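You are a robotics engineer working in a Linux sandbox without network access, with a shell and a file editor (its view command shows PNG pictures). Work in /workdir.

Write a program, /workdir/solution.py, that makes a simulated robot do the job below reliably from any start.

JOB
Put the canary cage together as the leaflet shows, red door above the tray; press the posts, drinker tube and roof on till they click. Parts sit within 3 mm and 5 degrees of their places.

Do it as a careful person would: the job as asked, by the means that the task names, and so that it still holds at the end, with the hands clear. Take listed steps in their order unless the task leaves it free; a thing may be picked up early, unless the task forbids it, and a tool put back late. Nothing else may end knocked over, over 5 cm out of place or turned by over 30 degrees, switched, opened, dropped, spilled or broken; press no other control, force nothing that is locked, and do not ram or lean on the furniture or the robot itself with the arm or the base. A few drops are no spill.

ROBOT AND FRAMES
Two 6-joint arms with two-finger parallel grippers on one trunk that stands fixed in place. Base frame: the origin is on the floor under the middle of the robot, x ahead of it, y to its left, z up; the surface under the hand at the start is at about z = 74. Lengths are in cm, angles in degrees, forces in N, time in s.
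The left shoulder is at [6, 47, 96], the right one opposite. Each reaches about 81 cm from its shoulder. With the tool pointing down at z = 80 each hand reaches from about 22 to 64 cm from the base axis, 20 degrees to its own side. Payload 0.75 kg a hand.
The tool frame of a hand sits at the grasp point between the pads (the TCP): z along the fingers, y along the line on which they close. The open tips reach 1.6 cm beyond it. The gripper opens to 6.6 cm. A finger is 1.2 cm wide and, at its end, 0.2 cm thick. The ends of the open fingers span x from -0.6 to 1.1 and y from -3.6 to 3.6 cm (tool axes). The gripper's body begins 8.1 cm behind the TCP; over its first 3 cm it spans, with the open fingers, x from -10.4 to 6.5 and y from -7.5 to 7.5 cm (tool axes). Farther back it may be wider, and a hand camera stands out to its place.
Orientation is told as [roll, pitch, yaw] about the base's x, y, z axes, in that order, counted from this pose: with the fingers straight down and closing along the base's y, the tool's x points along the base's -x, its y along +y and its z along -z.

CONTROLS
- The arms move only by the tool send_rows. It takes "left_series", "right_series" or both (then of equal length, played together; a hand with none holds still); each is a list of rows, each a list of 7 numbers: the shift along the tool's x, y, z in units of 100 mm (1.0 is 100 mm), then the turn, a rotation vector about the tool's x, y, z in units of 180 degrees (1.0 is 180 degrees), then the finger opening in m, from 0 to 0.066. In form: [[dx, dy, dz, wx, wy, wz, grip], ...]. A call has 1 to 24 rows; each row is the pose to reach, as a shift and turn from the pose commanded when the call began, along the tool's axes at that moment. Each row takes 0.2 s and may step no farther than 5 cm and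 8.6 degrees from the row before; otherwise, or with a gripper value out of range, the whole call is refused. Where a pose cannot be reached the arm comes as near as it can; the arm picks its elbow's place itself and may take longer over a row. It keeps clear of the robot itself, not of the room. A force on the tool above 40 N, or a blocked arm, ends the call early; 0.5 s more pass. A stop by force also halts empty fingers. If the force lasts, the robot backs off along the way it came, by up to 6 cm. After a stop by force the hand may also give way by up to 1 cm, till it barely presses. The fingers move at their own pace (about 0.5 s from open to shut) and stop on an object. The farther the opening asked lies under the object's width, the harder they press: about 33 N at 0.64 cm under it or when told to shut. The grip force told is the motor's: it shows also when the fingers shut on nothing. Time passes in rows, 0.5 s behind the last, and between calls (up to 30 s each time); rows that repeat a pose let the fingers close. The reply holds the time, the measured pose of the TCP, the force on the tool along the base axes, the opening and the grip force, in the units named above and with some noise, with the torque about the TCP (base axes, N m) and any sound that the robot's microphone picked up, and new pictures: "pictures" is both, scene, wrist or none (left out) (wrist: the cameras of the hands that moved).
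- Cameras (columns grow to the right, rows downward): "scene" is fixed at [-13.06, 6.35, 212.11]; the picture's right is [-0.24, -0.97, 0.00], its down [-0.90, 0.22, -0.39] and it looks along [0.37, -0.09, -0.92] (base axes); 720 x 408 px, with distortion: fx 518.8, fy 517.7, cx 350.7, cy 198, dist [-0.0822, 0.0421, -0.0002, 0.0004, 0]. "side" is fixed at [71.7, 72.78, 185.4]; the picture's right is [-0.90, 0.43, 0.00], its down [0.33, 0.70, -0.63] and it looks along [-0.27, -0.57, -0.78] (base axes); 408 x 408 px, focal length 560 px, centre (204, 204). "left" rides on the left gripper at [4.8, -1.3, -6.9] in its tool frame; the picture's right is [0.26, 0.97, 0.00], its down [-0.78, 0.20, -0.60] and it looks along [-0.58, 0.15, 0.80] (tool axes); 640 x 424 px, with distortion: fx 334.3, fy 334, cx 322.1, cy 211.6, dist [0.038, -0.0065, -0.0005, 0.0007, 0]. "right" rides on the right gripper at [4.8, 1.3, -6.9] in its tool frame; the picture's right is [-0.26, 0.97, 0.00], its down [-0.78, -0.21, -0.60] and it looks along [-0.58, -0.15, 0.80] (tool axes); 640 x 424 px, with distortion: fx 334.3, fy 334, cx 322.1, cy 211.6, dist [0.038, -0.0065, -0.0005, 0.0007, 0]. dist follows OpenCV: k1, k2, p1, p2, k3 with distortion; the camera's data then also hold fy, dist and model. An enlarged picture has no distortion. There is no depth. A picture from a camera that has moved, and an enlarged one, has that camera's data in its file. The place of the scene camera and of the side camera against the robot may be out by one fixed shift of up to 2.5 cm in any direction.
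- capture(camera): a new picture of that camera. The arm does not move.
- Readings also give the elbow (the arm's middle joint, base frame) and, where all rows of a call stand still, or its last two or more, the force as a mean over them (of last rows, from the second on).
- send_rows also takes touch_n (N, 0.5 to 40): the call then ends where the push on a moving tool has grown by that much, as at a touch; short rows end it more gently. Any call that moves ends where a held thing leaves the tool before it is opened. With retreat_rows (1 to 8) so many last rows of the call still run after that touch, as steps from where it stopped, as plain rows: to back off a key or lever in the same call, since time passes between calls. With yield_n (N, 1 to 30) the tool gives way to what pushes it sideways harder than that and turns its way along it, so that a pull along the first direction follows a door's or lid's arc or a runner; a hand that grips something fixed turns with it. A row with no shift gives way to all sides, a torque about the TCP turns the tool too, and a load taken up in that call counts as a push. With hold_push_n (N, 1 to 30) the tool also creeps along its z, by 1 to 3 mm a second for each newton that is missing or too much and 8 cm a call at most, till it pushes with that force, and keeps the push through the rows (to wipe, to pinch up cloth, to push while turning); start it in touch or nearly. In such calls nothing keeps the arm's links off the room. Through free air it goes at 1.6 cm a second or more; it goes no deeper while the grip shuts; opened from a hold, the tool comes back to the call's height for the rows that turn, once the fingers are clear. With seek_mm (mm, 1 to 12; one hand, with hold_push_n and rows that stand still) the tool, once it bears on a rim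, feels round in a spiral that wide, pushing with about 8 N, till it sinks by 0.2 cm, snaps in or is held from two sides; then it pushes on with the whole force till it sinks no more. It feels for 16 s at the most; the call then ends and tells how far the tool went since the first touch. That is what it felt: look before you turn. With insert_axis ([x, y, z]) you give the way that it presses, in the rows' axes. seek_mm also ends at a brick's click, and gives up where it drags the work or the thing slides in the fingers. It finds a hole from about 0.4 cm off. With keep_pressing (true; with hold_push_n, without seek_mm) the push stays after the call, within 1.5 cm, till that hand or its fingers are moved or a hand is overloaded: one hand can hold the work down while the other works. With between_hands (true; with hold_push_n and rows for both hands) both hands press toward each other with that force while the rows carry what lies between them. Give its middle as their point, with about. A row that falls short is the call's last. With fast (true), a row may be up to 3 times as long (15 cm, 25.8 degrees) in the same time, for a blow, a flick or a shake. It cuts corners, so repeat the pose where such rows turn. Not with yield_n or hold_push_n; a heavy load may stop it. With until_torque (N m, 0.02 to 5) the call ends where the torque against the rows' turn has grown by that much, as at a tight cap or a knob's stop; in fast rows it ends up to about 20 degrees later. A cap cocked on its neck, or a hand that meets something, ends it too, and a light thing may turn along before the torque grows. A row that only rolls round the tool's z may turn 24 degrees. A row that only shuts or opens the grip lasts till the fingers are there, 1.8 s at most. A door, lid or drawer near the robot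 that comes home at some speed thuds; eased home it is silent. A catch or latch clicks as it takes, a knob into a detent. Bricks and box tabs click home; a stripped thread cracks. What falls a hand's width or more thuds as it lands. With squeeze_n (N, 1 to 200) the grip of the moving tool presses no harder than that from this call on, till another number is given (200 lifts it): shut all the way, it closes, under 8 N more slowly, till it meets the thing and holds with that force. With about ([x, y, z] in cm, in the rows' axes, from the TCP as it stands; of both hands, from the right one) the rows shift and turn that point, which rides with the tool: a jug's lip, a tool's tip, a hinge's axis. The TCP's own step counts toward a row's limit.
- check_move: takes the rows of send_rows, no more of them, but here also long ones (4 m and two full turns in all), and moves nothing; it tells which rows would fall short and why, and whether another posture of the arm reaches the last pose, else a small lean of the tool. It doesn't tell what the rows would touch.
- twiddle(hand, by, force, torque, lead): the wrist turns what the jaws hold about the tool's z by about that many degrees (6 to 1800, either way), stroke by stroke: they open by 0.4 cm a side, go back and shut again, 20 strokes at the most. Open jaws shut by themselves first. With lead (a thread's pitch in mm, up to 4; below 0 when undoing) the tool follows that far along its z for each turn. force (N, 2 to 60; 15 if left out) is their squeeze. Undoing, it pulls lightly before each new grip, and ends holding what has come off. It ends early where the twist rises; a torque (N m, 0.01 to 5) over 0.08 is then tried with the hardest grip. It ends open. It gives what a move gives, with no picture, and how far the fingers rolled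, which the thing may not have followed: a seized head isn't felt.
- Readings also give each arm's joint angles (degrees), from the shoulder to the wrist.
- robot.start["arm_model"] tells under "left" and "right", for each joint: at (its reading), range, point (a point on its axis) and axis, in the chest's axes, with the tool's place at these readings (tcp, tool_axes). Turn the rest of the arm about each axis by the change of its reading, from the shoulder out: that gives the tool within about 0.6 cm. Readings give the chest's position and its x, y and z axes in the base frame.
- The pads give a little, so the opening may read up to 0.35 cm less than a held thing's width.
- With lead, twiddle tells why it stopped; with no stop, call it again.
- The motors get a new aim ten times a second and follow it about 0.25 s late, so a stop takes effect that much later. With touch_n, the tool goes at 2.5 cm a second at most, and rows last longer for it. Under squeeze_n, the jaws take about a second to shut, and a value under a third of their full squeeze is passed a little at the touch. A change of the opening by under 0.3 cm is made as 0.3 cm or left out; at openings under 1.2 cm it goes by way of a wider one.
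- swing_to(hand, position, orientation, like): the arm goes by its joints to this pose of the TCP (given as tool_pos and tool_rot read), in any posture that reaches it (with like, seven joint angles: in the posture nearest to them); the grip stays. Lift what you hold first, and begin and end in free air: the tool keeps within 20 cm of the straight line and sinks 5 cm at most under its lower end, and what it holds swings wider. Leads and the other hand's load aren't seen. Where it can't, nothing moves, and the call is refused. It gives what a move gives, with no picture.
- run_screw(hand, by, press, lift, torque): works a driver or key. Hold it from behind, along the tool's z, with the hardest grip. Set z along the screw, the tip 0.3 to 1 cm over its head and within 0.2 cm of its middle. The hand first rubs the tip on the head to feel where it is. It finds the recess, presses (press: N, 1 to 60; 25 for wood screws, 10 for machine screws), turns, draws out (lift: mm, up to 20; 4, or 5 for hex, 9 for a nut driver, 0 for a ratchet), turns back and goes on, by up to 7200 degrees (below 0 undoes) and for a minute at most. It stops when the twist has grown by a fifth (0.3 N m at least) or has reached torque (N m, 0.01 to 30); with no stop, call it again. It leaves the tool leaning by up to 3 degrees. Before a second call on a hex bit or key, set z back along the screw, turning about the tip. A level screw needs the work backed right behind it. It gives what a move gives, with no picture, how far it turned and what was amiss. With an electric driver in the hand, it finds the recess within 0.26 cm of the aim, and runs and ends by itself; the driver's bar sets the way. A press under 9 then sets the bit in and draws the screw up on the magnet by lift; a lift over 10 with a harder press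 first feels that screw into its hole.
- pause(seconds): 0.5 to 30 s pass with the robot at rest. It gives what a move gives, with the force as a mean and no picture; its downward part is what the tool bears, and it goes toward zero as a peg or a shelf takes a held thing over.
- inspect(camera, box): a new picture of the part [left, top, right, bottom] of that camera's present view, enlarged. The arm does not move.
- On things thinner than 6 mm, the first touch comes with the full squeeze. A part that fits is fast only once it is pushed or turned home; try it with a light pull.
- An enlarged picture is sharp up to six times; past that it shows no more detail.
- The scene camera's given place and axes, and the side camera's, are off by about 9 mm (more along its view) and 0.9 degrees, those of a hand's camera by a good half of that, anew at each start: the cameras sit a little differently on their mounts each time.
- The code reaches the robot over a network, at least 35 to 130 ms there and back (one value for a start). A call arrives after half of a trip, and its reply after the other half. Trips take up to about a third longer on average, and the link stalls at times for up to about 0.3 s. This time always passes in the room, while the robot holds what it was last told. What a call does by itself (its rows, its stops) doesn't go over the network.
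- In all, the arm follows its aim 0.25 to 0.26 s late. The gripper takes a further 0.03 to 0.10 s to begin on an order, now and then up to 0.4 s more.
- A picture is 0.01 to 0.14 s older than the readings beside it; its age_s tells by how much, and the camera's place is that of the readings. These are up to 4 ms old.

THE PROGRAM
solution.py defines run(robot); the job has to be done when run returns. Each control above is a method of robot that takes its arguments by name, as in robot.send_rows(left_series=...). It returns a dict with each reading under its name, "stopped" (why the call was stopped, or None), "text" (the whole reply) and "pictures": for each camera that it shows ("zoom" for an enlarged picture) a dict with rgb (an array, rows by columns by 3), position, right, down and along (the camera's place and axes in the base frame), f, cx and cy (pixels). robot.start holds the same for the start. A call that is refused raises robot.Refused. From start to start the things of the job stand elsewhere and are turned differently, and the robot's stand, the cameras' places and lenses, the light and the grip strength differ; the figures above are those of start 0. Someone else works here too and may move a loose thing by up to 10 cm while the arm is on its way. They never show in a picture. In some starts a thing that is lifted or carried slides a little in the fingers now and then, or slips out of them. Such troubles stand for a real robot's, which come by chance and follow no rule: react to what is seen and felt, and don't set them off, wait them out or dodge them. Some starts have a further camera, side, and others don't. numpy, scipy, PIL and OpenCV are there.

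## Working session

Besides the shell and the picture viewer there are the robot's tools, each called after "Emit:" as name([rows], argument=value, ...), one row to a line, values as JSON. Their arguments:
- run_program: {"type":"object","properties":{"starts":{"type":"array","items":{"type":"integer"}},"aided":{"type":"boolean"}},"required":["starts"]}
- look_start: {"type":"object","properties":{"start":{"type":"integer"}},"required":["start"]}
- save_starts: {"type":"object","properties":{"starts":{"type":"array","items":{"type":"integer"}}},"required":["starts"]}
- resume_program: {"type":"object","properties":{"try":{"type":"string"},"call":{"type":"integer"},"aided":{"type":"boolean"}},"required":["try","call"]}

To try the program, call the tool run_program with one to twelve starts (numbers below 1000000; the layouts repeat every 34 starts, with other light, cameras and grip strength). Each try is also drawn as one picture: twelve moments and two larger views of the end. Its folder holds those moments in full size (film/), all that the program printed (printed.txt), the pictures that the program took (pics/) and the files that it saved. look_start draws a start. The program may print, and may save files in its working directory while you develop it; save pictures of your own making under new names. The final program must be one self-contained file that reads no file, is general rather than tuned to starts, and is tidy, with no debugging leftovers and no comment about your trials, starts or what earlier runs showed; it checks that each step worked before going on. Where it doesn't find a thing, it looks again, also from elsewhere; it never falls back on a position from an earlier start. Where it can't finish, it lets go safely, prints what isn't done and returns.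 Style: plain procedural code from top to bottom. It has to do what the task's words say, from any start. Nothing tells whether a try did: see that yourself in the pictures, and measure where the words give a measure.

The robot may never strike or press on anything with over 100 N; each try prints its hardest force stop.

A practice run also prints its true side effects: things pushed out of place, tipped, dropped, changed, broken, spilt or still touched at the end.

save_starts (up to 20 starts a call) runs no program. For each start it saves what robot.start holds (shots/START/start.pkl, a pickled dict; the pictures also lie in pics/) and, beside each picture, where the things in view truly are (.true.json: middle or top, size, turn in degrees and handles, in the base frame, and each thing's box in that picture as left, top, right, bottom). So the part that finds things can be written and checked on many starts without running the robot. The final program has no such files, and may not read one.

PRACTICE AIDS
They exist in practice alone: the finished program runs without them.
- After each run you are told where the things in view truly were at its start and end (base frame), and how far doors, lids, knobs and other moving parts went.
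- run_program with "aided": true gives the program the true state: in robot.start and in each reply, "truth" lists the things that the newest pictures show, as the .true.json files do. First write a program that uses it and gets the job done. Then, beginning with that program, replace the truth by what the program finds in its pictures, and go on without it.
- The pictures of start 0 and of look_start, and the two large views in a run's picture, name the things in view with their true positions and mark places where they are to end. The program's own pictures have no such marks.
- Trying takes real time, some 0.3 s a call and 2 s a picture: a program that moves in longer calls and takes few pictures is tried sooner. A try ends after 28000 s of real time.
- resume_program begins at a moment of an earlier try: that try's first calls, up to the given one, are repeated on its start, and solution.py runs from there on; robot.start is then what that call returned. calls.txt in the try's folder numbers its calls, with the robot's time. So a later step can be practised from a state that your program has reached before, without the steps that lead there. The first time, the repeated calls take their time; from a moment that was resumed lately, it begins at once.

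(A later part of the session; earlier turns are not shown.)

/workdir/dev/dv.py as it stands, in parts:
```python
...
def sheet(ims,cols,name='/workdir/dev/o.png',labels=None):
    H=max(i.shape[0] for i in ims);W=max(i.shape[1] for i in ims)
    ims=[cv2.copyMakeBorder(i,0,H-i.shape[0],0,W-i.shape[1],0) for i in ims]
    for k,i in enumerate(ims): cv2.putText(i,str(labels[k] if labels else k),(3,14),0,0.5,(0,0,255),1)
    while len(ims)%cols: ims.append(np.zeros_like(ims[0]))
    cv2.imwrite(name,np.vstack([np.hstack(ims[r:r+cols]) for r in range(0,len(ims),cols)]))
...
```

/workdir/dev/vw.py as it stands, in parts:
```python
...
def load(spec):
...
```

```bash
cd /workdir/dev; cat src/e_belief.py src/f_motion.py
```

```text
# ---------------------------------------------------------------- what is known, and how well
# One Kalman filter holds the arms' joint errors, the cameras' mounts and every thing's pose. A pose is kept against
# the thing's parent: the room (None), the hand that holds it, or the part that it sits on.

FLEX = np.array([0.07, 0.07, 0.08, 0.15, 0.15, 0.2])


def new_slot(cov):
    size = len(state.cov)
    state.cov = np.pad(state.cov, (0, 6))
    state.cov[size:, size:] = cov
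    return slice(size, size + 6)


def add_thing(name, shape, parent, pose, cov):
    things[name] = {"shape": shape, "slot": things[name]["slot"] if name in things else new_slot(cov)}
    put_thing(name, parent, pose, cov)


def put_thing(name, parent, pose, cov):
    """Starts anew with a thing, at this pose against its parent."""
    things[name].update(parent=parent, pose=pose)
    slot = things[name]["slot"]
    state.cov[slot], state.cov[:, slot] = 0, 0
    state.cov[slot, slot] = cov


def loosen(name, cm, degrees, axes=np.eye(4)):
    slot = things[name]["slot"]
    state.cov[slot, slot] += spread(cm, degrees, axes)


def pose_of(name):
    if name is None:
        return np.eye(4)
    if name in HANDS:
        return tool_at(name, joints_now(name))
    return pose_of(things[name]["parent"]) @ things[name]["pose"]


def slope_of(name):
    """How a hand or thing moves (as a twist at the base frame's origin) with the filter's unknowns."""
    if name is None:
        return np.zeros((6, len(state.cov)))
    if name in HANDS:
        slope = slope_of(None)
        twists = joint_twists(link_poses(name, joints_now(name)))
        slope[:, arms[name]["offset slot"]] = slope[:, arms[name]["flex slot"]] = twists
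        return slope
    slope = slope_of(things[name]["parent"])
    slope[:, things[name]["slot"]] = adjoint(pose_of(name))
    return slope


def gain_of(slope, info, cov):
    """The filter's gain for a sight of slope @ unknowns that holds this information."""
    across = cov @ slope.T
    return across @ np.linalg.solve(np.eye(6) + info @ slope @ across, info)


def learn(slope, change, info):
    """Takes in that slope @ unknowns is best changed by change, after a sight with this information."""
    across = state.cov @ slope.T
    step = across @ np.linalg.solve(slope @ across + 1e-10 * np.eye(6), change)
    state.cov -= gain_of(slope, info, state.cov) @ across.T
    state.cov = (state.cov + state.cov.T) / 2
    for arm in arms.values():
        arm["offset"] += step[arm["offset slot"]]
        arm["flex"] += step[arm["flex slot"]]
    for thing in things.values():
        thing["pose"] = thing["pose"] @ twist(step[thing["slot"]])


def read_tool(reply, hand):
    rot = Rotation.from_euler("xyz", reply[hand + "_tool_rot"], degrees=True).as_matrix()
    return frame(rot, reply[hand + "_tool_pos"]) @ DOWN


def note(reply):
    """Takes in a reply's readings. The passing part of a joint's error is forgotten as the arm moves."""
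    for hand, arm in arms.items():
        if hand + "_tool_pos" not in reply:
            continue
        told = np.delete(reply[hand + "_joint angles"], 2) * np.where([1, 0, 0, 1, 0, 1], -1 if hand == "left" else 1, 1)
        read = solve_joints(hand, read_tool(reply, hand))
        if read is None or np.abs(read - told).max() > 3:
            read = told
        keep = np.exp(-0.02 - np.abs(read - arm.get("read", read)).max() / 20)
        slot = arm["flex slot"]
        state.cov[slot] *= keep
        state.cov[:, slot] *= keep
        state.cov[slot, slot] += np.diag(FLEX ** 2) * (1 - keep ** 2)
        arm.update(read=read, flex=arm["flex"] * keep, width=reply[hand + "_gripper_width"],
                   force=np.array(reply[hand + "_ft_force"], float))
    state.heard += reply.get("text", "")
    return reply


def begin(robot):
    arms.clear()
    things.clear()
    state.robot, state.cov, state.heard, state.lens = robot, np.zeros((0, 0)), "", {}
    state.random = np.random.default_rng(1)
    for hand in HANDS:
        arms[hand] = {"offset": np.zeros(6), "flex": np.zeros(6), "trim": np.zeros(6), "stick": np.zeros(6),
                      "offset slot": new_slot(np.diag([1.5, 0.8, 0.8, 2.5, 2.5, 2.5]) ** 2),
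                      "flex slot": new_slot(np.diag(FLEX ** 2)), "aim": None, "grip": 6.6, "holds": None}
    note(robot.start)
    for camera in ("scene", *HANDS):
        shot = robot.start["pictures"][camera]
        state.lens[camera] = lens_of(shot)
        if camera == "scene":
            add_thing("scene camera", None, None, told_pose(shot), spread(1.2, 1.0))
        else:
            add_thing(camera + " camera", None, camera, inv(pose_of(camera)) @ told_pose(shot), spread(0.7, 0.6))


# ---------------------------------------------------------------- moving an arm

SAG = np.array([0, 0.026, 0.022, 0.055, 0.03, 0])
STICK = np.array([0.28, 0.1, 0.35, 0.15, 0.15, 0.22])


def lags(hand, read):
    """How far past their angles the joints are aimed to bear the arm's weight, and their dead bands (degrees)."""
    links = link_poses(hand, read)
    twists = np.degrees(joint_twists(links))
    lever = -(twists[:3] - skew(apply(links[5], (0, 0, -10))) @ twists[3:])[2]
    band = STICK + arms[hand]["stick"] + np.abs(lever) * [0, 0.012, 0, 0, 0, 0]
    return arms[hand]["trim"] - SAG * lever, np.maximum(band, 0.05)


def send(hand, poses, **options):
    """Sends the tool's aim through these poses. False if the arm was stopped or fell short."""
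    arm, poses = arms[hand], list(poses)
    while poses:
        back, rows, last = inv(arm["aim"]), [], np.zeros(6)
        while poses and len(rows) < 24:
            row = untwist(back @ poses[0])
            over = max(norm(row[:3] - last[:3]) / 4.9, np.degrees(norm(row[3:] - last[3:])) / 8.4)
            if rows and (norm(row[3:]) > 2.6 or over > 1 and norm(row[3:]) > 1):
                break
            if over > 1:
                poses.insert(0, blend(arm["aim"], poses[0], 0.5))
                continue
            arm["aim"], last = poses.pop(0), row
            rows.append([*(row[:3] / 10).tolist(), *(row[3:] / np.pi).tolist(), arm["grip"] / 100])
        reply = note(state.robot.send_rows(**{hand + "_series": rows}, **options))
        if reply["stopped"] or "out of reach" in reply["text"]:
            log(hand, "stopped:", reply["text"].split("\n")[-2:])
            arm.update(aim=tool_at(hand, arm["read"]), adrift=True)
            return False
    return True


def take_aim(hand):
    """In free air, gives the arm an aim that is known, at about the place where it stands."""
    arm = arms[hand]
    aim = tool_at(hand, arm["read"] + lags(hand, arm["read"])[0])
    angles = Rotation.from_matrix((aim @ DOWN)[:3, :3]).as_euler("xyz", degrees=True)
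    try:
        note(state.robot.swing_to(hand=hand, position=aim[:3, 3].tolist(), orientation=angles.tolist()))
        arm.update(aim=aim, adrift=False)
    except state.robot.Refused:
        arm.update(aim=tool_at(hand, arm["read"]) if arm["aim"] is None else arm["aim"], adrift=True)


def follow(hand, path, free=True, press=None, hold=0, **options):
    """Takes the joints through true angles, one set for each row, aiming past their sag and friction.

    Moves in free air teach the sag and the friction. With press, the aim also gives way for that force (N)."""
    arm = arms[hand]
    reads = [arm["read"]] + [q - arm["offset"] - arm["flex"] for q in path]
    way, aims = np.zeros(6), []
    for k in range(1, len(reads)):
        way = np.clip((reads[min(k + 1, len(path))] - reads[max(k - 2, 0)]) / 0.06, -1, 1)
        sag, band = lags(hand, reads[k])
        aims.append(reads[k] + sag + way * band + (0 if press is None else press * k / len(path)))
    done = send(hand, [tool_at(hand, q) for q in aims + aims[-1:] * hold], **options)
    if done and free:
        sag, band = lags(hand, arm["read"])
        rest = aims[-1] - arm["read"] - sag
        slid = (arm["read"] - reads[0]) * way > 0.1
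        miss = np.clip(rest - np.where(slid, way * band, np.clip(rest, -band, band)), -0.8, 0.8)
        arm["trim"] = np.clip(arm["trim"] + 0.45 * miss, -1.2, 1.2)
        arm["stick"] = np.clip(arm["stick"] + 0.1 * miss * way * slid, -0.15, 0.4)
    return done


def line_to(hand, goal, pace=1.5, start=None):
    """True joint angles along a straight line of the tool, pace cm apart. None if a part is out of reach."""
    start = pose_of(hand) if start is None else start
    length, angle = gap(start, goal)
    count = int(max(length / pace, angle / (2.5 * pace))) + 1
    path = [solve_joints(hand, blend(start, goal, k / count)) for k in range(count + 1)]
    if any(q is None for q in path) or np.abs(np.diff(path, axis=0)).max() > 25:
        return None
    return path[1:]


def slide(hand, goal, pace=1.5, **options):
    path = line_to(hand, goal, pace)
    if path is None:
        raise Trouble(f"the {hand} arm can't follow the line")
    return follow(hand, path, **options)


def miss_at(hand, goal, points):
    """How far points of the tool (in its axes) lie from where they are with the tool at goal."""
    return apply(pose_of(hand), points) - apply(goal, points)


def settle(hand, goal, tolerance=0.1, points=((0, 0, 0),), weights=(1, 1, 1), tries=5):
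    """Corrects the tool in free air till it reads close to goal."""
    for _ in range(tries):
        if norm(miss_at(hand, goal, points) * weights, axis=1).max() < tolerance:
            return True
        slide(hand, goal, 1.0)
    return False


def set_grip(hand, width, rows=3, **options):
    arms[hand]["grip"] = float(np.clip(width, 0, 6.6))
    send(hand, [arms[hand]["aim"]] * rows, **options)


# ---------------------------------------------------------------- keeping clear

def holder_of(name):
    while name in things:
        name = things[name]["parent"]
    return name


def room_for(hand, without=(), alone=False):
    """Points on everything that is in an arm's way."""
    clouds = [apply(pose_of(name), thing["shape"]["cloud"]) for name, thing in things.items()
              if thing["shape"] and name not in without and holder_of(name) != hand]
    clouds.append(np.linspace((DECK_EDGE, -70, DECK), (DECK_EDGE, 70, DECK), 100))
    if not alone:
        clouds += [apply(pose, shape["cloud"]) for shape, pose in arm_bodies(OTHER[hand])]
    points = np.vstack(clouds)
    return {"points": points, "tree": cKDTree(points)}


def floor_gap(points):
    """How far points stay over the table, and over the robot's own deck."""
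    over_deck = np.maximum(points[:, 0] - DECK_EDGE, points[:, 2] - DECK)
    return min(points[:, 2].min() - TABLE, over_deck.min())


def clearance(hand, q, room, width=None, load=None, fingers=True):
    """The least gap (cm, up to 4) between the arm at true angles q, or its load of points, and the room."""
    least, bodies = 4.0, arm_bodies(hand, q, width)
    for shape, pose in bodies:
        local = apply(inv(pose), room["points"])
        near = local[((local > shape["corners"].min(0) - 4) & (local < shape["corners"].max(0) + 4)).all(1)]
        first = 0 if fingers or shape is LIMB else 2
        if len(near):
            least = min(least, outside(shape, near)[first:].min())
        least = min(least, floor_gap(apply(pose, shape["corners"][8 * first:])))
    if load is not None:
        points = apply(bodies[0][1], load)
        least = min(least, floor_gap(points), room["tree"].query(points, distance_upper_bound=5)[0].min() - 0.4)
    return least


def load_of(hand):
    name = arms[hand]["holds"]
    return None if name is None else apply(things[name]["pose"], things[name]["shape"]["cloud"])


def sweep(hand, a, b):
    """How far (cm) the hand's farthest parts travel between two sets of joint angles, and how far it turns."""
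    poses = [tool_at(hand, a + (b - a) * part) for part in np.linspace(0, 1, 7)]
    steps = np.array([gap(p, q) for p, q in zip(poses, poses[1:])]).max(0) * 6
    return steps[0], steps[1]


def leg_is_clear(hand, a, b, room, load, ends):
    """Whether the arm keeps its distance from a to b; near the path's two ends it may be as close as it is there."""
    length, angle = sweep(hand, a, b)
    count = int((length + 0.25 * angle) / 2.5) + 2
    for k in sorted(range(count + 1), key=lambda k: abs(k - count / 2)):
        q = a + (b - a) * k / count
        need = min([2.5] + [room_there + 0.12 * np.abs(q - end).max() for end, room_there in ends]) - 0.3
        if clearance(hand, q, room, load=load) < need:
            return False
    return True


def raised(q, lift):
    return np.clip(q + lift * np.array([0, -1, 0.25, 0, 0.75, 0]), LOWEST, HIGHEST)


def find_path(hand, goal, room):
    start, load = joints_now(hand), load_of(hand)
    ends = [(q, clearance(hand, q, room, load=load)) for q in (start, goal)]
    if ends[1][1] < 0.2:
        return None
    if leg_is_clear(hand, start, goal, room, load, ends):
        return [goal]
    stops = []
    for end in (start, goal):
        options = [raised(end, lift) for lift in (0, 8, 16, 28, 42, 60)]
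        options += [np.clip(end + state.random.normal(size=6) * [15, 12, 15, 20, 20, 20] - [0, 15, 0, 0, 0, 0],
                            LOWEST, HIGHEST) for _ in range(6)]
        stops.append([(k, q) for k, q in enumerate(options) if leg_is_clear(hand, end, q, room, load, ends)])
    for (i, a), (j, b) in sorted(itertools.product(*stops), key=lambda pair: pair[0][0] + pair[1][0]):
        if (i or j) and leg_is_clear(hand, a, b, room, load, ends):
            return [q for q, lifted in ((a, i), (b, j)) if lifted] + [goal]
    return None


def run_path(hand, path):
    if arms[hand].get("adrift", True):
        take_aim(hand)
    rows, a = [], joints_now(hand)
    for b in path:
        length, angle = sweep(hand, a, b)
        count = int(max(length / 4.4, angle / 7.6)) + 1
        speeds = np.ones(count) if count < 3 else np.r_[0.5, np.ones(count - 1), 0.5]
        rows += [a + (b - a) * part for part in np.cumsum(speeds) / speeds.sum()]
        a = b
    if not follow(hand, rows):
        raise Trouble(f"the {hand} arm was stopped on its way")


def rest_angles(hand):
    return np.array([-25 if hand == "left" else 25, -55, 125, 0, 95, 0.0])


def park(hand):
    goal = rest_angles(hand)
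    if np.abs(joints_now(hand) - goal).max() > 8:
        path = find_path(hand, goal, room_for(hand))
        run_path(hand, path or [raised(joints_now(hand), 25), goal])


def travel(hand, goal):
    """Takes the arm to true joint angles by a clear way; the other arm makes room if it has to."""
    path = find_path(hand, goal, room_for(hand))
    if path is None and arms[OTHER[hand]]["holds"] is None:
        park(OTHER[hand])
        path = find_path(hand, goal, room_for(hand))
    if path is None:
        raise Trouble(f"no clear way for the {hand} arm")
    run_path(hand, path)
```

```bash
cd /workdir/dev; cat src/g_look.py dv.py exp.py vw.py; cat ../solution.py
```

```text
# ---------------------------------------------------------------- looking

def bodies_from(eye, without=()):
    """Everything that can hide something, with its pose in the axes of a camera at eye."""
    bodies = [(thing["shape"], pose_of(name)) for name, thing in things.items() if thing["shape"] and name not in without]
    bodies += [(DECK_SHAPE, np.eye(4)), *arm_bodies("left"), *arm_bodies("right")]
    back = inv(eye)
    return [(shape, back @ pose) for shape, pose in bodies]


def zoom_box(camera, eye, focus, radius):
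    """The part of a camera's view that shows a ball round focus, and about the lens of its enlarged picture."""
    lens, spot = state.lens[camera], apply(inv(eye), focus)
    middle = project(lens, spot)
    if spot[2] < 3 or (middle < 0).any() or (middle > lens["size"]).any():
        return None, None
    zoom = np.clip(lens["size"][1] * spot[2] / (2 * radius * lens["f"][1]), 1, 6)
    half = lens["size"] / zoom / 2
    corner = np.clip(middle, half, lens["size"] - half) - half
    return np.r_[corner, corner + 2 * half], {**lens, "f": lens["f"] * zoom, "c": (lens["c"] - corner) * zoom}


def take_picture(camera, focus=None, radius=None):
    part = None if focus is None else zoom_box(camera, pose_of(camera + " camera"), focus, radius)[0]
    if part is None or part[2] - part[0] > 0.9 * state.lens[camera]["size"][0]:
        reply = note(state.robot.capture(camera=camera))
    else:
        reply = note(state.robot.inspect(camera=camera, box=np.round(part).astype(int).tolist()))
    return {**prepare(next(iter(reply["pictures"].values()))), "camera": camera + " camera"}


def best_fit(pic, shape, told, cov, others):
    """The best of several fits near a told pose: (pose, information, share of the edges found)."""
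    _, slope = slopes(pic, told, {"point": shape["corners"], "normal": np.full((len(shape["corners"]), 2), 0.7)})
    reach = np.sqrt(np.median(np.sum(slope @ cov * slope, 1)))
    fits = [refine(pic, shape, told, told, cov, others, (int(np.clip(2.5 * reach, 6, 16)), 6, 4))]
    if reach > 2.5:
        for _, start in scatter_search(pic, shape, told, cov, others):
            if gap(start, fits[0][0])[0] > 0.03:
                fits.append(refine(pic, shape, start, told, cov, others))
    offs = [untwist(inv(told) @ fit[0]) for fit in fits]
    return fits[np.argmax([fit[2] - 0.004 * off @ inv(cov) @ off for fit, off in zip(fits, offs)])]


def sight(pic, name, least=0.5, shape=None):
    """Fits a thing in a picture, and learns from that if enough of its edges were found."""
    eye, pose = pose_of(pic["camera"]), pose_of(name)
    slope = adjoint(inv(pose)) @ (slope_of(name) - slope_of(pic["camera"]))
    cov = slope @ state.cov @ slope.T + spread(0.002, 0.005)
    told, others = inv(eye) @ pose, [] if shape else bodies_from(eye, [name])
    found, info, share = best_fit(pic, shape or things[name]["shape"], told, cov, others)
    change = untwist(inv(told) @ found)
    log(f"  sight {pic['camera']} {name}: share {share:.2f} d2 {change @ inv(cov) @ change:.1f}", change * [1, 1, 1, 57, 57, 57])
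    show(pic, name, shape or things[name]["shape"], found, others, share)
    if share < least:
        return False
    learn(slope, change, info)
    return True


def doubt(name, against, focus, weights, cov):
    """Standard error (cm) of where a thing lies against another, near focus."""
    slope = slope_of(name) - slope_of(against)
    rows = np.vstack([np.reshape(weights, (3, 1)) * (slope[:3] - skew(point) @ slope[3:]) for point in np.atleast_2d(focus)])
    return np.sqrt(np.sum(rows @ cov * rows, 1).reshape(-1, 3).sum(1).max())


def cov_after(camera, names, focus, radius, q=None):
    """The filter's covariance as it would be after a look by a camera, whose arm may stand at other angles."""
    cov, kept = state.cov.copy(), None
    if q is not None:
        arm = arms[camera]
        kept, arm["read"] = arm["read"], q - arm["offset"] - arm["flex"]
        cov[arm["flex slot"]], cov[:, arm["flex slot"]] = 0, 0
        cov[arm["flex slot"], arm["flex slot"]] = np.diag(FLEX ** 2)
    eye = pose_of(camera + " camera")
    lens = zoom_box(camera, eye, focus, radius)[1]
    for name in names if lens else ():
        pose = pose_of(name)
        marks = edge_marks(lens, things[name]["shape"], inv(eye) @ pose, bodies_from(eye, [name]), most=90)
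        if len(marks["own"]) >= 20:
            flow = slopes(lens, inv(eye) @ pose, marks)[1]
            clear = np.where(marks["same"].all(1), 0.3, 0.8) * min(1.0, len(flow) / 60)
            slope = adjoint(inv(pose)) @ (slope_of(name) - slope_of(camera + " camera"))
            info = (flow.T * mark_weights(lens, inv(eye) @ pose, marks) * clear) @ flow
            cov -= gain_of(slope, info, cov) @ (slope @ cov)
    if kept is not None:
        arms[camera]["read"] = kept
    return cov


def effort(a, b):
    """About how many seconds an arm takes between two sets of joint angles."""
    return np.abs(a - b) @ [0.03, 0.025, 0.02, 0.012, 0.015, 0.012]


def viewpoints(hand, focus, radius, room, heights=(12, 28, 45, 62, 82), count=26):
    """Joint angles from which the hand's camera sees a ball round focus over its fingers, from different sides."""
    mount = things[hand + " camera"]["pose"]
    ray = mount[:3, :3] @ [0, -0.26, 0.966]
    aside = np.cross(ray, [0, 1, 0]) / norm(np.cross(ray, [0, 1, 0]))
    back = inv(frame(np.c_[aside, np.cross(ray, aside), ray], mount[:3, 3]))
    now, found = joints_now(hand), []
    for height in heights:
        for bearing in np.arange(0, 360, 22.5 if height < 70 else 90):
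            line = shift(*focus) @ turn("z", bearing) @ turn("y", 90 + height)
            options = [(joints_for(hand, line @ shift(z=-max(15, 2.6 * radius) - far) @ turn("z", roll) @ back), far)
                       for far in (2, 8, 16) for roll in (0, 90, 180, 270)]
            options = sorted([(effort(now, q) + 0.15 * far, k, q) for k, (q, far) in enumerate(options) if q is not None])
            clear = next(((cost, q) for cost, _, q in options[:6] if clearance(hand, q, room, load=load_of(hand)) > 3), None)
            found += [clear] if clear else []
    found.sort(key=lambda option: option[0])
    return [found[int(k)] for k in np.linspace(0, len(found) - 1, min(count, len(found)))]


def measure(names, against, focus, radius, tolerance, movers=(), weights=(1, 1, 1), most=4, spots=None):
    """Looks at things near focus till the first is known well enough against a hand or another thing.

    Each look is the one that tells most for its time; the hands named as movers may go to look. Gives the names of
    the things that were seen."""
    spots = focus if spots is None else spots
    used, seen = [], set()
    for _ in range(most):
        now = doubt(names[0], against, spots, weights, state.cov)
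        if now < tolerance and seen >= set(names):
            break
        options = [(0, camera, None) for camera in ("scene", *HANDS)]
        for hand in movers:
            options += [(1 + cost, hand, q) for cost, q in viewpoints(hand, focus, radius, room_for(hand))]
        rated = []
        for cost, camera, q in options:
            place = (pose_of(camera + " camera") if q is None else tool_at(camera, q) @ things[camera + " camera"]["pose"])[:3, 3]
            if all(camera != before or norm(place - there) > 8 for before, there in used):
                after = doubt(names[0], against, spots, weights, cov_after(camera, names, focus, radius, q))
                gain = np.log(now / max(after, 0.9 * min(tolerance, now) * 0.9))
                rated.append((gain / (4 + cost), gain, len(rated), camera, q, place))
        for _, gain, _, camera, q, place in sorted(rated, reverse=True)[:4]:
            path = [] if q is None else find_path(camera, q, room_for(camera))
            if path is not None:
                break
        else:
            break
        if gain < 0.03:
            break
        if path:
            run_path(camera, path)
        used.append((camera, place))
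        pic = take_picture(camera, focus, radius)
        seen |= {name for name in names[::-1] if sight(pic, name)}
    log("measure", names, "doubt %.3f" % doubt(names[0], against, spots, weights, state.cov), "seen", seen, len(used))
    return seen


def sight_fingers(hand):
    """Finds the open fingers in the hand's own camera, which tells how the camera sits on the hand."""
    add_thing("fingers", None, hand, np.eye(4), spread(0.01, 0.1))
    return sight(take_picture(hand), "fingers", 0.4, make_shape(finger_tips(arms[hand]["width"]), 0.1))
"""dev helpers on top of the source parts"""
import sys,glob,pickle,json,time,os
sys.path.insert(0,'/workdir/dev')
import numpy as np
DEV=dict(n=0,truth=None,show=True,shots=[])
def log(*a): print(('%6.1f'%DEV.get('t',0)),*a)
def show(pic,name,shape,pose,others,share):
    if not DEV['show']: return
    DEV['n']+=1;os.makedirs('ov',exist_ok=True)
    im=overlay(pic,[(shape,pose)],others);cv2.putText(im,'%s %.2f t%.0f'%(name,share,DEV.get('t',0)),(3,im.shape[0]-6),0,.5,(0,0,255),1)
    cv2.imwrite('ov/%03d.jpg'%DEV['n'],im)
for _f in sorted(glob.glob('/workdir/dev/src/[a-z]_*.py')):
    exec(compile(open(_f).read(),_f,'exec'),globals())
np.set_printoptions(precision=2,suppress=True,linewidth=170)
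_note=note
def note(reply):
    DEV['t']=reply.get('t',DEV.get('t',0))
    if reply.get('truth'): DEV['truth']=reply['truth']
    DEV['reply']=reply
    return _note(reply)
def overlay(pic,bodies,others=(),sc=1.0,crop=None,gain=1):
    im=np.clip(pic['rgb'][:,:,::-1]*gain,0,255).astype('u1').copy()
    if sc!=1: im=cv2.resize(im,None,fx=sc,fy=sc,interpolation=cv2.INTER_CUBIC)
    for k,(shape,pose) in enumerate(bodies):
        m=edge_marks(pic,shape,pose,list(others)+[b for j,b in enumerate(bodies) if j!=k],most=1500)
        if not len(m['own']): continue
        px=(project(pic,apply(pose,m['point']))+.5)*sc
        for (u,v),s,c in zip(px,m['same'],m['own']):
            cv2.circle(im,(int(u),int(v)),0 if sc<1.5 else 1,(255,0,255) if s.all() else (0,255,255) if c not in(YELLOW,WHITE,WOOD) else (255,0,0),-1)
    if crop is not None: im=im[int(crop[1]*sc):int(crop[3]*sc),int(crop[0]*sc):int(crop[2]*sc)]
    return im
def sheet(ims,cols,name='/workdir/dev/o.png',labels=None):
    H=max(i.shape[0] for i in ims);W=max(i.shape[1] for i in ims)
    ims=[cv2.copyMakeBorder(i,0,H-i.shape[0],0,W-i.shape[1],0) for i in ims]
    for k,i in enumerate(ims): cv2.putText(i,str(labels[k] if labels else k),(3,14),0,0.5,(0,0,255),1)
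    while len(ims)%cols: ims.append(np.zeros_like(ims[0]))
    cv2.imwrite(name,np.vstack([np.hstack(ims[r:r+cols]) for r in range(0,len(ims),cols)]))
def truth_pose(t,z=None):
    return shift(t['centre'][0],t['centre'][1],t['foot_top_z'][0] if z is None else z)@turn('z',t['yaw'])
def record(camera,focus,radius,tag):
    "a picture kept with the camera's believed pose"
    pic=take_picture(camera,focus,radius);shot=next(iter(DEV['reply']['pictures'].values()))
    DEV['shots'].append(dict(tag=tag,shot=shot,eye=pose_of(camera+' camera'),truth=DEV['truth'],tools={h:pose_of(h) for h in HANDS},widths={h:arms[h]['width'] for h in HANDS}))
    return pic
def fit_dims(build,dims,free,views,pose,spans=(6,4,3,3),cov=None,sig=0.3,eye=(0.06,0.15)):
    """views: [pic, pose of the thing's parent in the camera, extra dims]; fits dims and one pose, and a small error for each view"""
    dims=dict(dims);d0=dict(dims);prior=pose.copy();cov=spread(.5,3) if cov is None else cov;n=len(free)
    loc=[np.eye(4) for v in views]
    for span in spans:
        cache={}
        def get(extra):
            k=tuple(sorted(extra.items()))
            if k not in cache:
                sh=build({**dims,**extra});D=[]
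                for f in free:
                    a=build({**dims,**extra,f:dims[f]+0.002})
                    key=lambda s:np.c_[s['point'],s['na']*3,s['nb']*3]
                    key2=lambda s:np.c_[s['point'],s['nb']*3,s['na']*3]
                    tr=cKDTree(np.vstack([key(a),key2(a)]));dd,ii=tr.query(key(sh));ii%=len(a['point'])
                    d=(a['point'][ii]-sh['point']);d-=sh['along']*np.sum(d*sh['along'],1)[:,None];d[norm(d,axis=1)>0.02]=0
                    D.append(d/0.002)
                cache[k]=sh,D
            return cache[k]
        N=n+6+6*len(views);rows=[];shares=[]
        for i,(pic,par,ex) in enumerate(views):
            sh,D=get(ex);P=par@pose@loc[i]
            m=edge_marks(pic,sh,P,ex.get('others',()) if 0 else pic.get('others',()),most=1000)
            if len(m['own'])<10: shares.append(0);continue
            px,J=slopes(pic,P,m);where,suit=edge_finds(pic,m,px,span)
            A=np.zeros((len(J),N));A[:,n:n+6]=J;A[:,n+6+6*i:n+12+6*i]=J
            for k,d in enumerate(D): A[:,k]=np.sum(J[:,:3]*d[m['index']],1)
            rows.append((A,where,suit,mark_weights(pic,P,m)*8));shares.append((suit*np.exp(-.5*(where/1.5)**2)).max(1).mean())
        A,where,suit,w=(np.concatenate(r) for r in zip(*rows))
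        from scipy.linalg import block_diag
        W=block_diag(np.eye(n)/sig**2,inv(cov),*[inv(spread(*eye))]*len(views))
        off=np.r_[[dims[k]-d0[k] for k in free],untwist(inv(prior)@pose),np.concatenate([untwist(l) for l in loc])];x=np.zeros(N)
        for width in np.geomspace(span/2,max(1,span/4),6):
            miss=where-(A@x)[:,None];vote=suit*np.exp(-.5*(miss/width)**2);vote/=vote.sum(1,keepdims=True)+.15
            H=(A.T*w*vote.sum(1))@A+W;x+=np.linalg.solve(H,A.T@(w*(vote*miss).sum(1))-W@(off+x))
        for k,s in zip(free,x): dims[k]+=s
        pose=pose@twist(x[n:n+6]);loc=[l@twist(x[n+6+6*i:n+12+6*i]) for i,l in enumerate(loc)]
    print(' '.join(f'{k}={dims[k]:.3f}({s:.3f})' for k,s in zip(free,np.sqrt(np.diag(inv(H))))),'shares',np.round(shares,2))
    return dims,pose,[v[1]@pose@l for v,l in zip(views,loc)]
"aided set-up for experiments"
from dv import *
def T(name,k=0): return [t for t in DEV['truth0'] if t['name']==name][k]
def aided_begin(robot,n=4):
    sys.stdout=open('out.txt','w',buffering=1)
    begin(robot);DEV['truth0']=robot.start['truth']
    for k,t in enumerate(DEV['truth0']):
        sx,sy,sz=t['size']
        if t['name']=='cage base': add_thing('base',SHAPES['base'],None,truth_pose(t),spread((.05,.05,.01),(.05,.05,.5)))
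        else: add_thing(t['name']+str(k),make_shape([box((-sx/2,sx/2),(-sy/2,sy/2),(0,sz),WOOD)]),None,truth_pose(t),spread(.1,1))
    P=[truth_pose(t) for t in DEV['truth0'] if t['name']=='corner post']
    add_thing('corner post16',things['corner post15']['shape'],None,P[2]@inv(P[1])@P[2],spread(.1,1))
    for h in HANDS: take_aim(h);run_path(h,[raised(joints_now(h),15),rest_angles(h)])
    b=apply(pose_of('base'),(0,0,3))
    sight(take_picture('scene',b,16),'base')
    for h in HANDS:
        V=viewpoints(h,b,12,room_for(h),heights=(35,55,75),count=99)
        for k in range(n):
            sc=[np.trace(cov_after(h,['base'],b,12,q)[arms[h]['offset slot'],arms[h]['offset slot']])*(1+.05*c) for c,q in V]
            c,q=V.pop(int(np.argmin(sc)));travel(h,q);sight(take_picture(h,b,13),'base')
        log(h,arms[h]['offset'],things[h+' camera']['pose'][:3,3])
        if DEV.get('fingers'):
            for g in(3.5,1.2,6.6): set_grip(h,g,5);record(h,None,None,'fingers')
        park(h)
def tour(tag,p,r,n=5,heights=(8,22,40,65,85)):
    V=[(h,q) for h in HANDS for c,q in viewpoints(h,p,r,room_for(h,alone=True),heights=heights,count=99)]
    dirs=[];D=[]
    for h,q in V:
        eye=tool_at(h,q)@things[h+' camera']['pose'];d=eye[:3,3]-p;D.append(d/norm(d))
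    if not V: log('no view',tag);return
    D=np.array(D);ch=[int(np.argmin(D[:,2]))]
    while len(ch)<min(n,len(V)): ch.append(int(np.argmin((D@D[ch].T).max(1))))
    for k in sorted(ch,key=lambda k:(V[k][0],V[k][1][5])):
        h,q=V[k]
        if norm(pose_of(OTHER[h])[:3,3]-p)<40: park(OTHER[h])
        try: travel(h,q)
        except Trouble as e: log(e);continue
        record(h,p,r,tag)
def save(): pickle.dump(DEV['shots'],open('shots.pkl','wb'))
import sys; sys.path.insert(0,'/workdir/dev')
from dv import *
def load(spec):
    "run:tag[,run:tag]"
    out=[]
    for s in spec.split(','):
        run,tag=s.split(':')[:2]
        L=[e for e in pickle.load(open(glob.glob(f'/workdir/runs/{run}*/shots.pkl')[0],'rb')) if e['tag']==tag]
        if s.count(':')>1: L=[L[int(k)%len(L)] for k in s.split(':')[2].split('.')]
        out+=L
    return out
def upright(im,eye):
    u=eye[2,:2];a=np.degrees(np.arctan2(u[0],-u[1]));k=int(np.round(a/90))%4
    return np.ascontiguousarray(np.rot90(im,k))
def sq(im,n=424):
    h,w=im.shape[:2];return im[(h-n)//2:(h+n)//2,(w-n)//2:(w+n)//2] if min(h,w)>=n else cv2.resize(sq(im,min(h,w)),(n,n))
if __name__=='__main__':
    L=load(sys.argv[1]);cols=int(sys.argv[2])
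    ims=[upright(e['shot']['rgb'][:,:,::-1],e['eye']) for e in L]
    ims=[np.clip(255*(i/255.)**0.75,0,255).astype('u1') for i in ims]
    if len(sys.argv)>3: ims=[sq(i) for i in ims]
    sheet(ims,cols)
import sys; sys.path.insert(0,'/workdir/dev')
from dv import *
def run(robot):
    begin(robot);out={}
    for h in HANDS: take_aim(h);run_path(h,[raised(joints_now(h),15),rest_angles(h)])
    def keep(tag,cam,f=None,r=None):
        take_picture(cam,f,r);out[tag]=dict(shot=next(iter(DEV['reply']['pictures'].values())),reads={h:arms[h]['read'] for h in HANDS},eye=pose_of(cam+' camera'))
    keep('scene','scene')
    for i,y in enumerate((-35,22)): keep(f'half{i}','scene',(45,y,76),30)
    for h in HANDS: keep(h,h)
    out['start']={k:v for k,v in robot.start.items()}
    pickle.dump(out,open('survey.pkl','wb'))
```

```bash
cd /workdir/dev; cat > t.py <<'E'
from dv import *
ims=[]
for s in (0,5):
    D=pickle.load(open(f'/workdir/runs/014_start{s}/survey.pkl','rb'))
    for k in ('scene','half0','half1'): ims.append(D[k]['shot']['rgb'][:,:,::-1])
    if s==0:
        for t in D['start']['truth']: print({k:v for k,v in t.items() if k in('name','centre','size','yaw','tilt')})
sheet([ims[0],ims[3],ims[1],ims[4],ims[2],ims[5]],2)
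E
python t.py; ls ../shots/0 ../shots/0/pics
```

```text
{'name': 'cage base', 'centre': [38.9, -5.4, 76.3], 'size': [22.8, 14.8, 4.6], 'yaw': 86.0, 'tilt': 0}
{'name': 'dirt tray', 'centre': [23.8, 27.4, 75.0], 'size': [18.0, 14.8, 2.0], 'yaw': -90.0, 'tilt': 0}
{'name': 'floor grille', 'centre': [21.3, -28.2, 75.1], 'size': [17.8, 10.2, 2.2], 'yaw': -90.0, 'tilt': 0}
{'name': 'door panel', 'centre': [43.3, 25.3, 81.5], 'size': [19.0, 1.6, 13.9], 'yaw': -91.0, 'tilt': 2}
{'name': 'clip panel', 'centre': [46.4, 25.2, 81.5], 'size': [19.0, 1.9, 13.9], 'yaw': 89.0, 'tilt': 3}
{'name': 'end panel', 'centre': [37.8, 32.6, 81.5], 'size': [11.0, 0.4, 13.9], 'yaw': -91.0, 'tilt': 2}
{'name': 'end panel', 'centre': [37.4, 18.2, 81.5], 'size': [11.0, 0.4, 13.9], 'yaw': -91.0, 'tilt': 2}
{'name': 'perch', 'centre': [33.9, -29.2, 75.8], 'size': [1.2, 11.3, 1.2], 'yaw': 5.0, 'tilt': 0}
{'name': 'perch', 'centre': [37.5, -28.9, 75.8], 'size': [1.2, 11.3, 1.2], 'yaw': 5.0, 'tilt': 0}
{'name': 'cuttlebone', 'centre': [48.9, -22.0, 77.5], 'size': [3.2, 1.0, 7.0], 'yaw': -25.0, 'tilt': 0}
{'name': 'seed feeder', 'centre': [40.3, -56.2, 76.0], 'size': [4.4, 4.0, 4.0], 'yaw': -137.0, 'tilt': 0}
{'name': 'seed feeder', 'centre': [31.6, -53.0, 76.0], 'size': [4.4, 4.0, 4.0], 'yaw': 52.0, 'tilt': 0}
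{'name': 'drinker foot', 'centre': [25.9, -14.4, 76.1], 'size': [3.0, 5.3, 4.2], 'yaw': 95.0, 'tilt': 0}
{'name': 'corner post', 'centre': [53.7, 4.4, 83.0], 'size': [1.8, 1.8, 16.9], 'yaw': -82.0, 'tilt': 0}
{'name': 'corner post', 'centre': [54.4, -0.6, 83.0], 'size': [1.8, 1.8, 16.9], 'yaw': -82.0, 'tilt': 0}
{'name': 'corner post', 'centre': [55.1, -5.5, 83.0], 'size': [1.8, 1.8, 16.9], 'yaw': -82.0, 'tilt': 0}
../shots/0:
pics
start.pkl

../shots/0/pics:
000_left.json
000_left.png
000_left.true.json
000_right.json
000_right.png
000_right.true.json
000_scene.json
000_scene.png
000_scene.true.json
000_side.json
000_side.png
000_side.true.json
```

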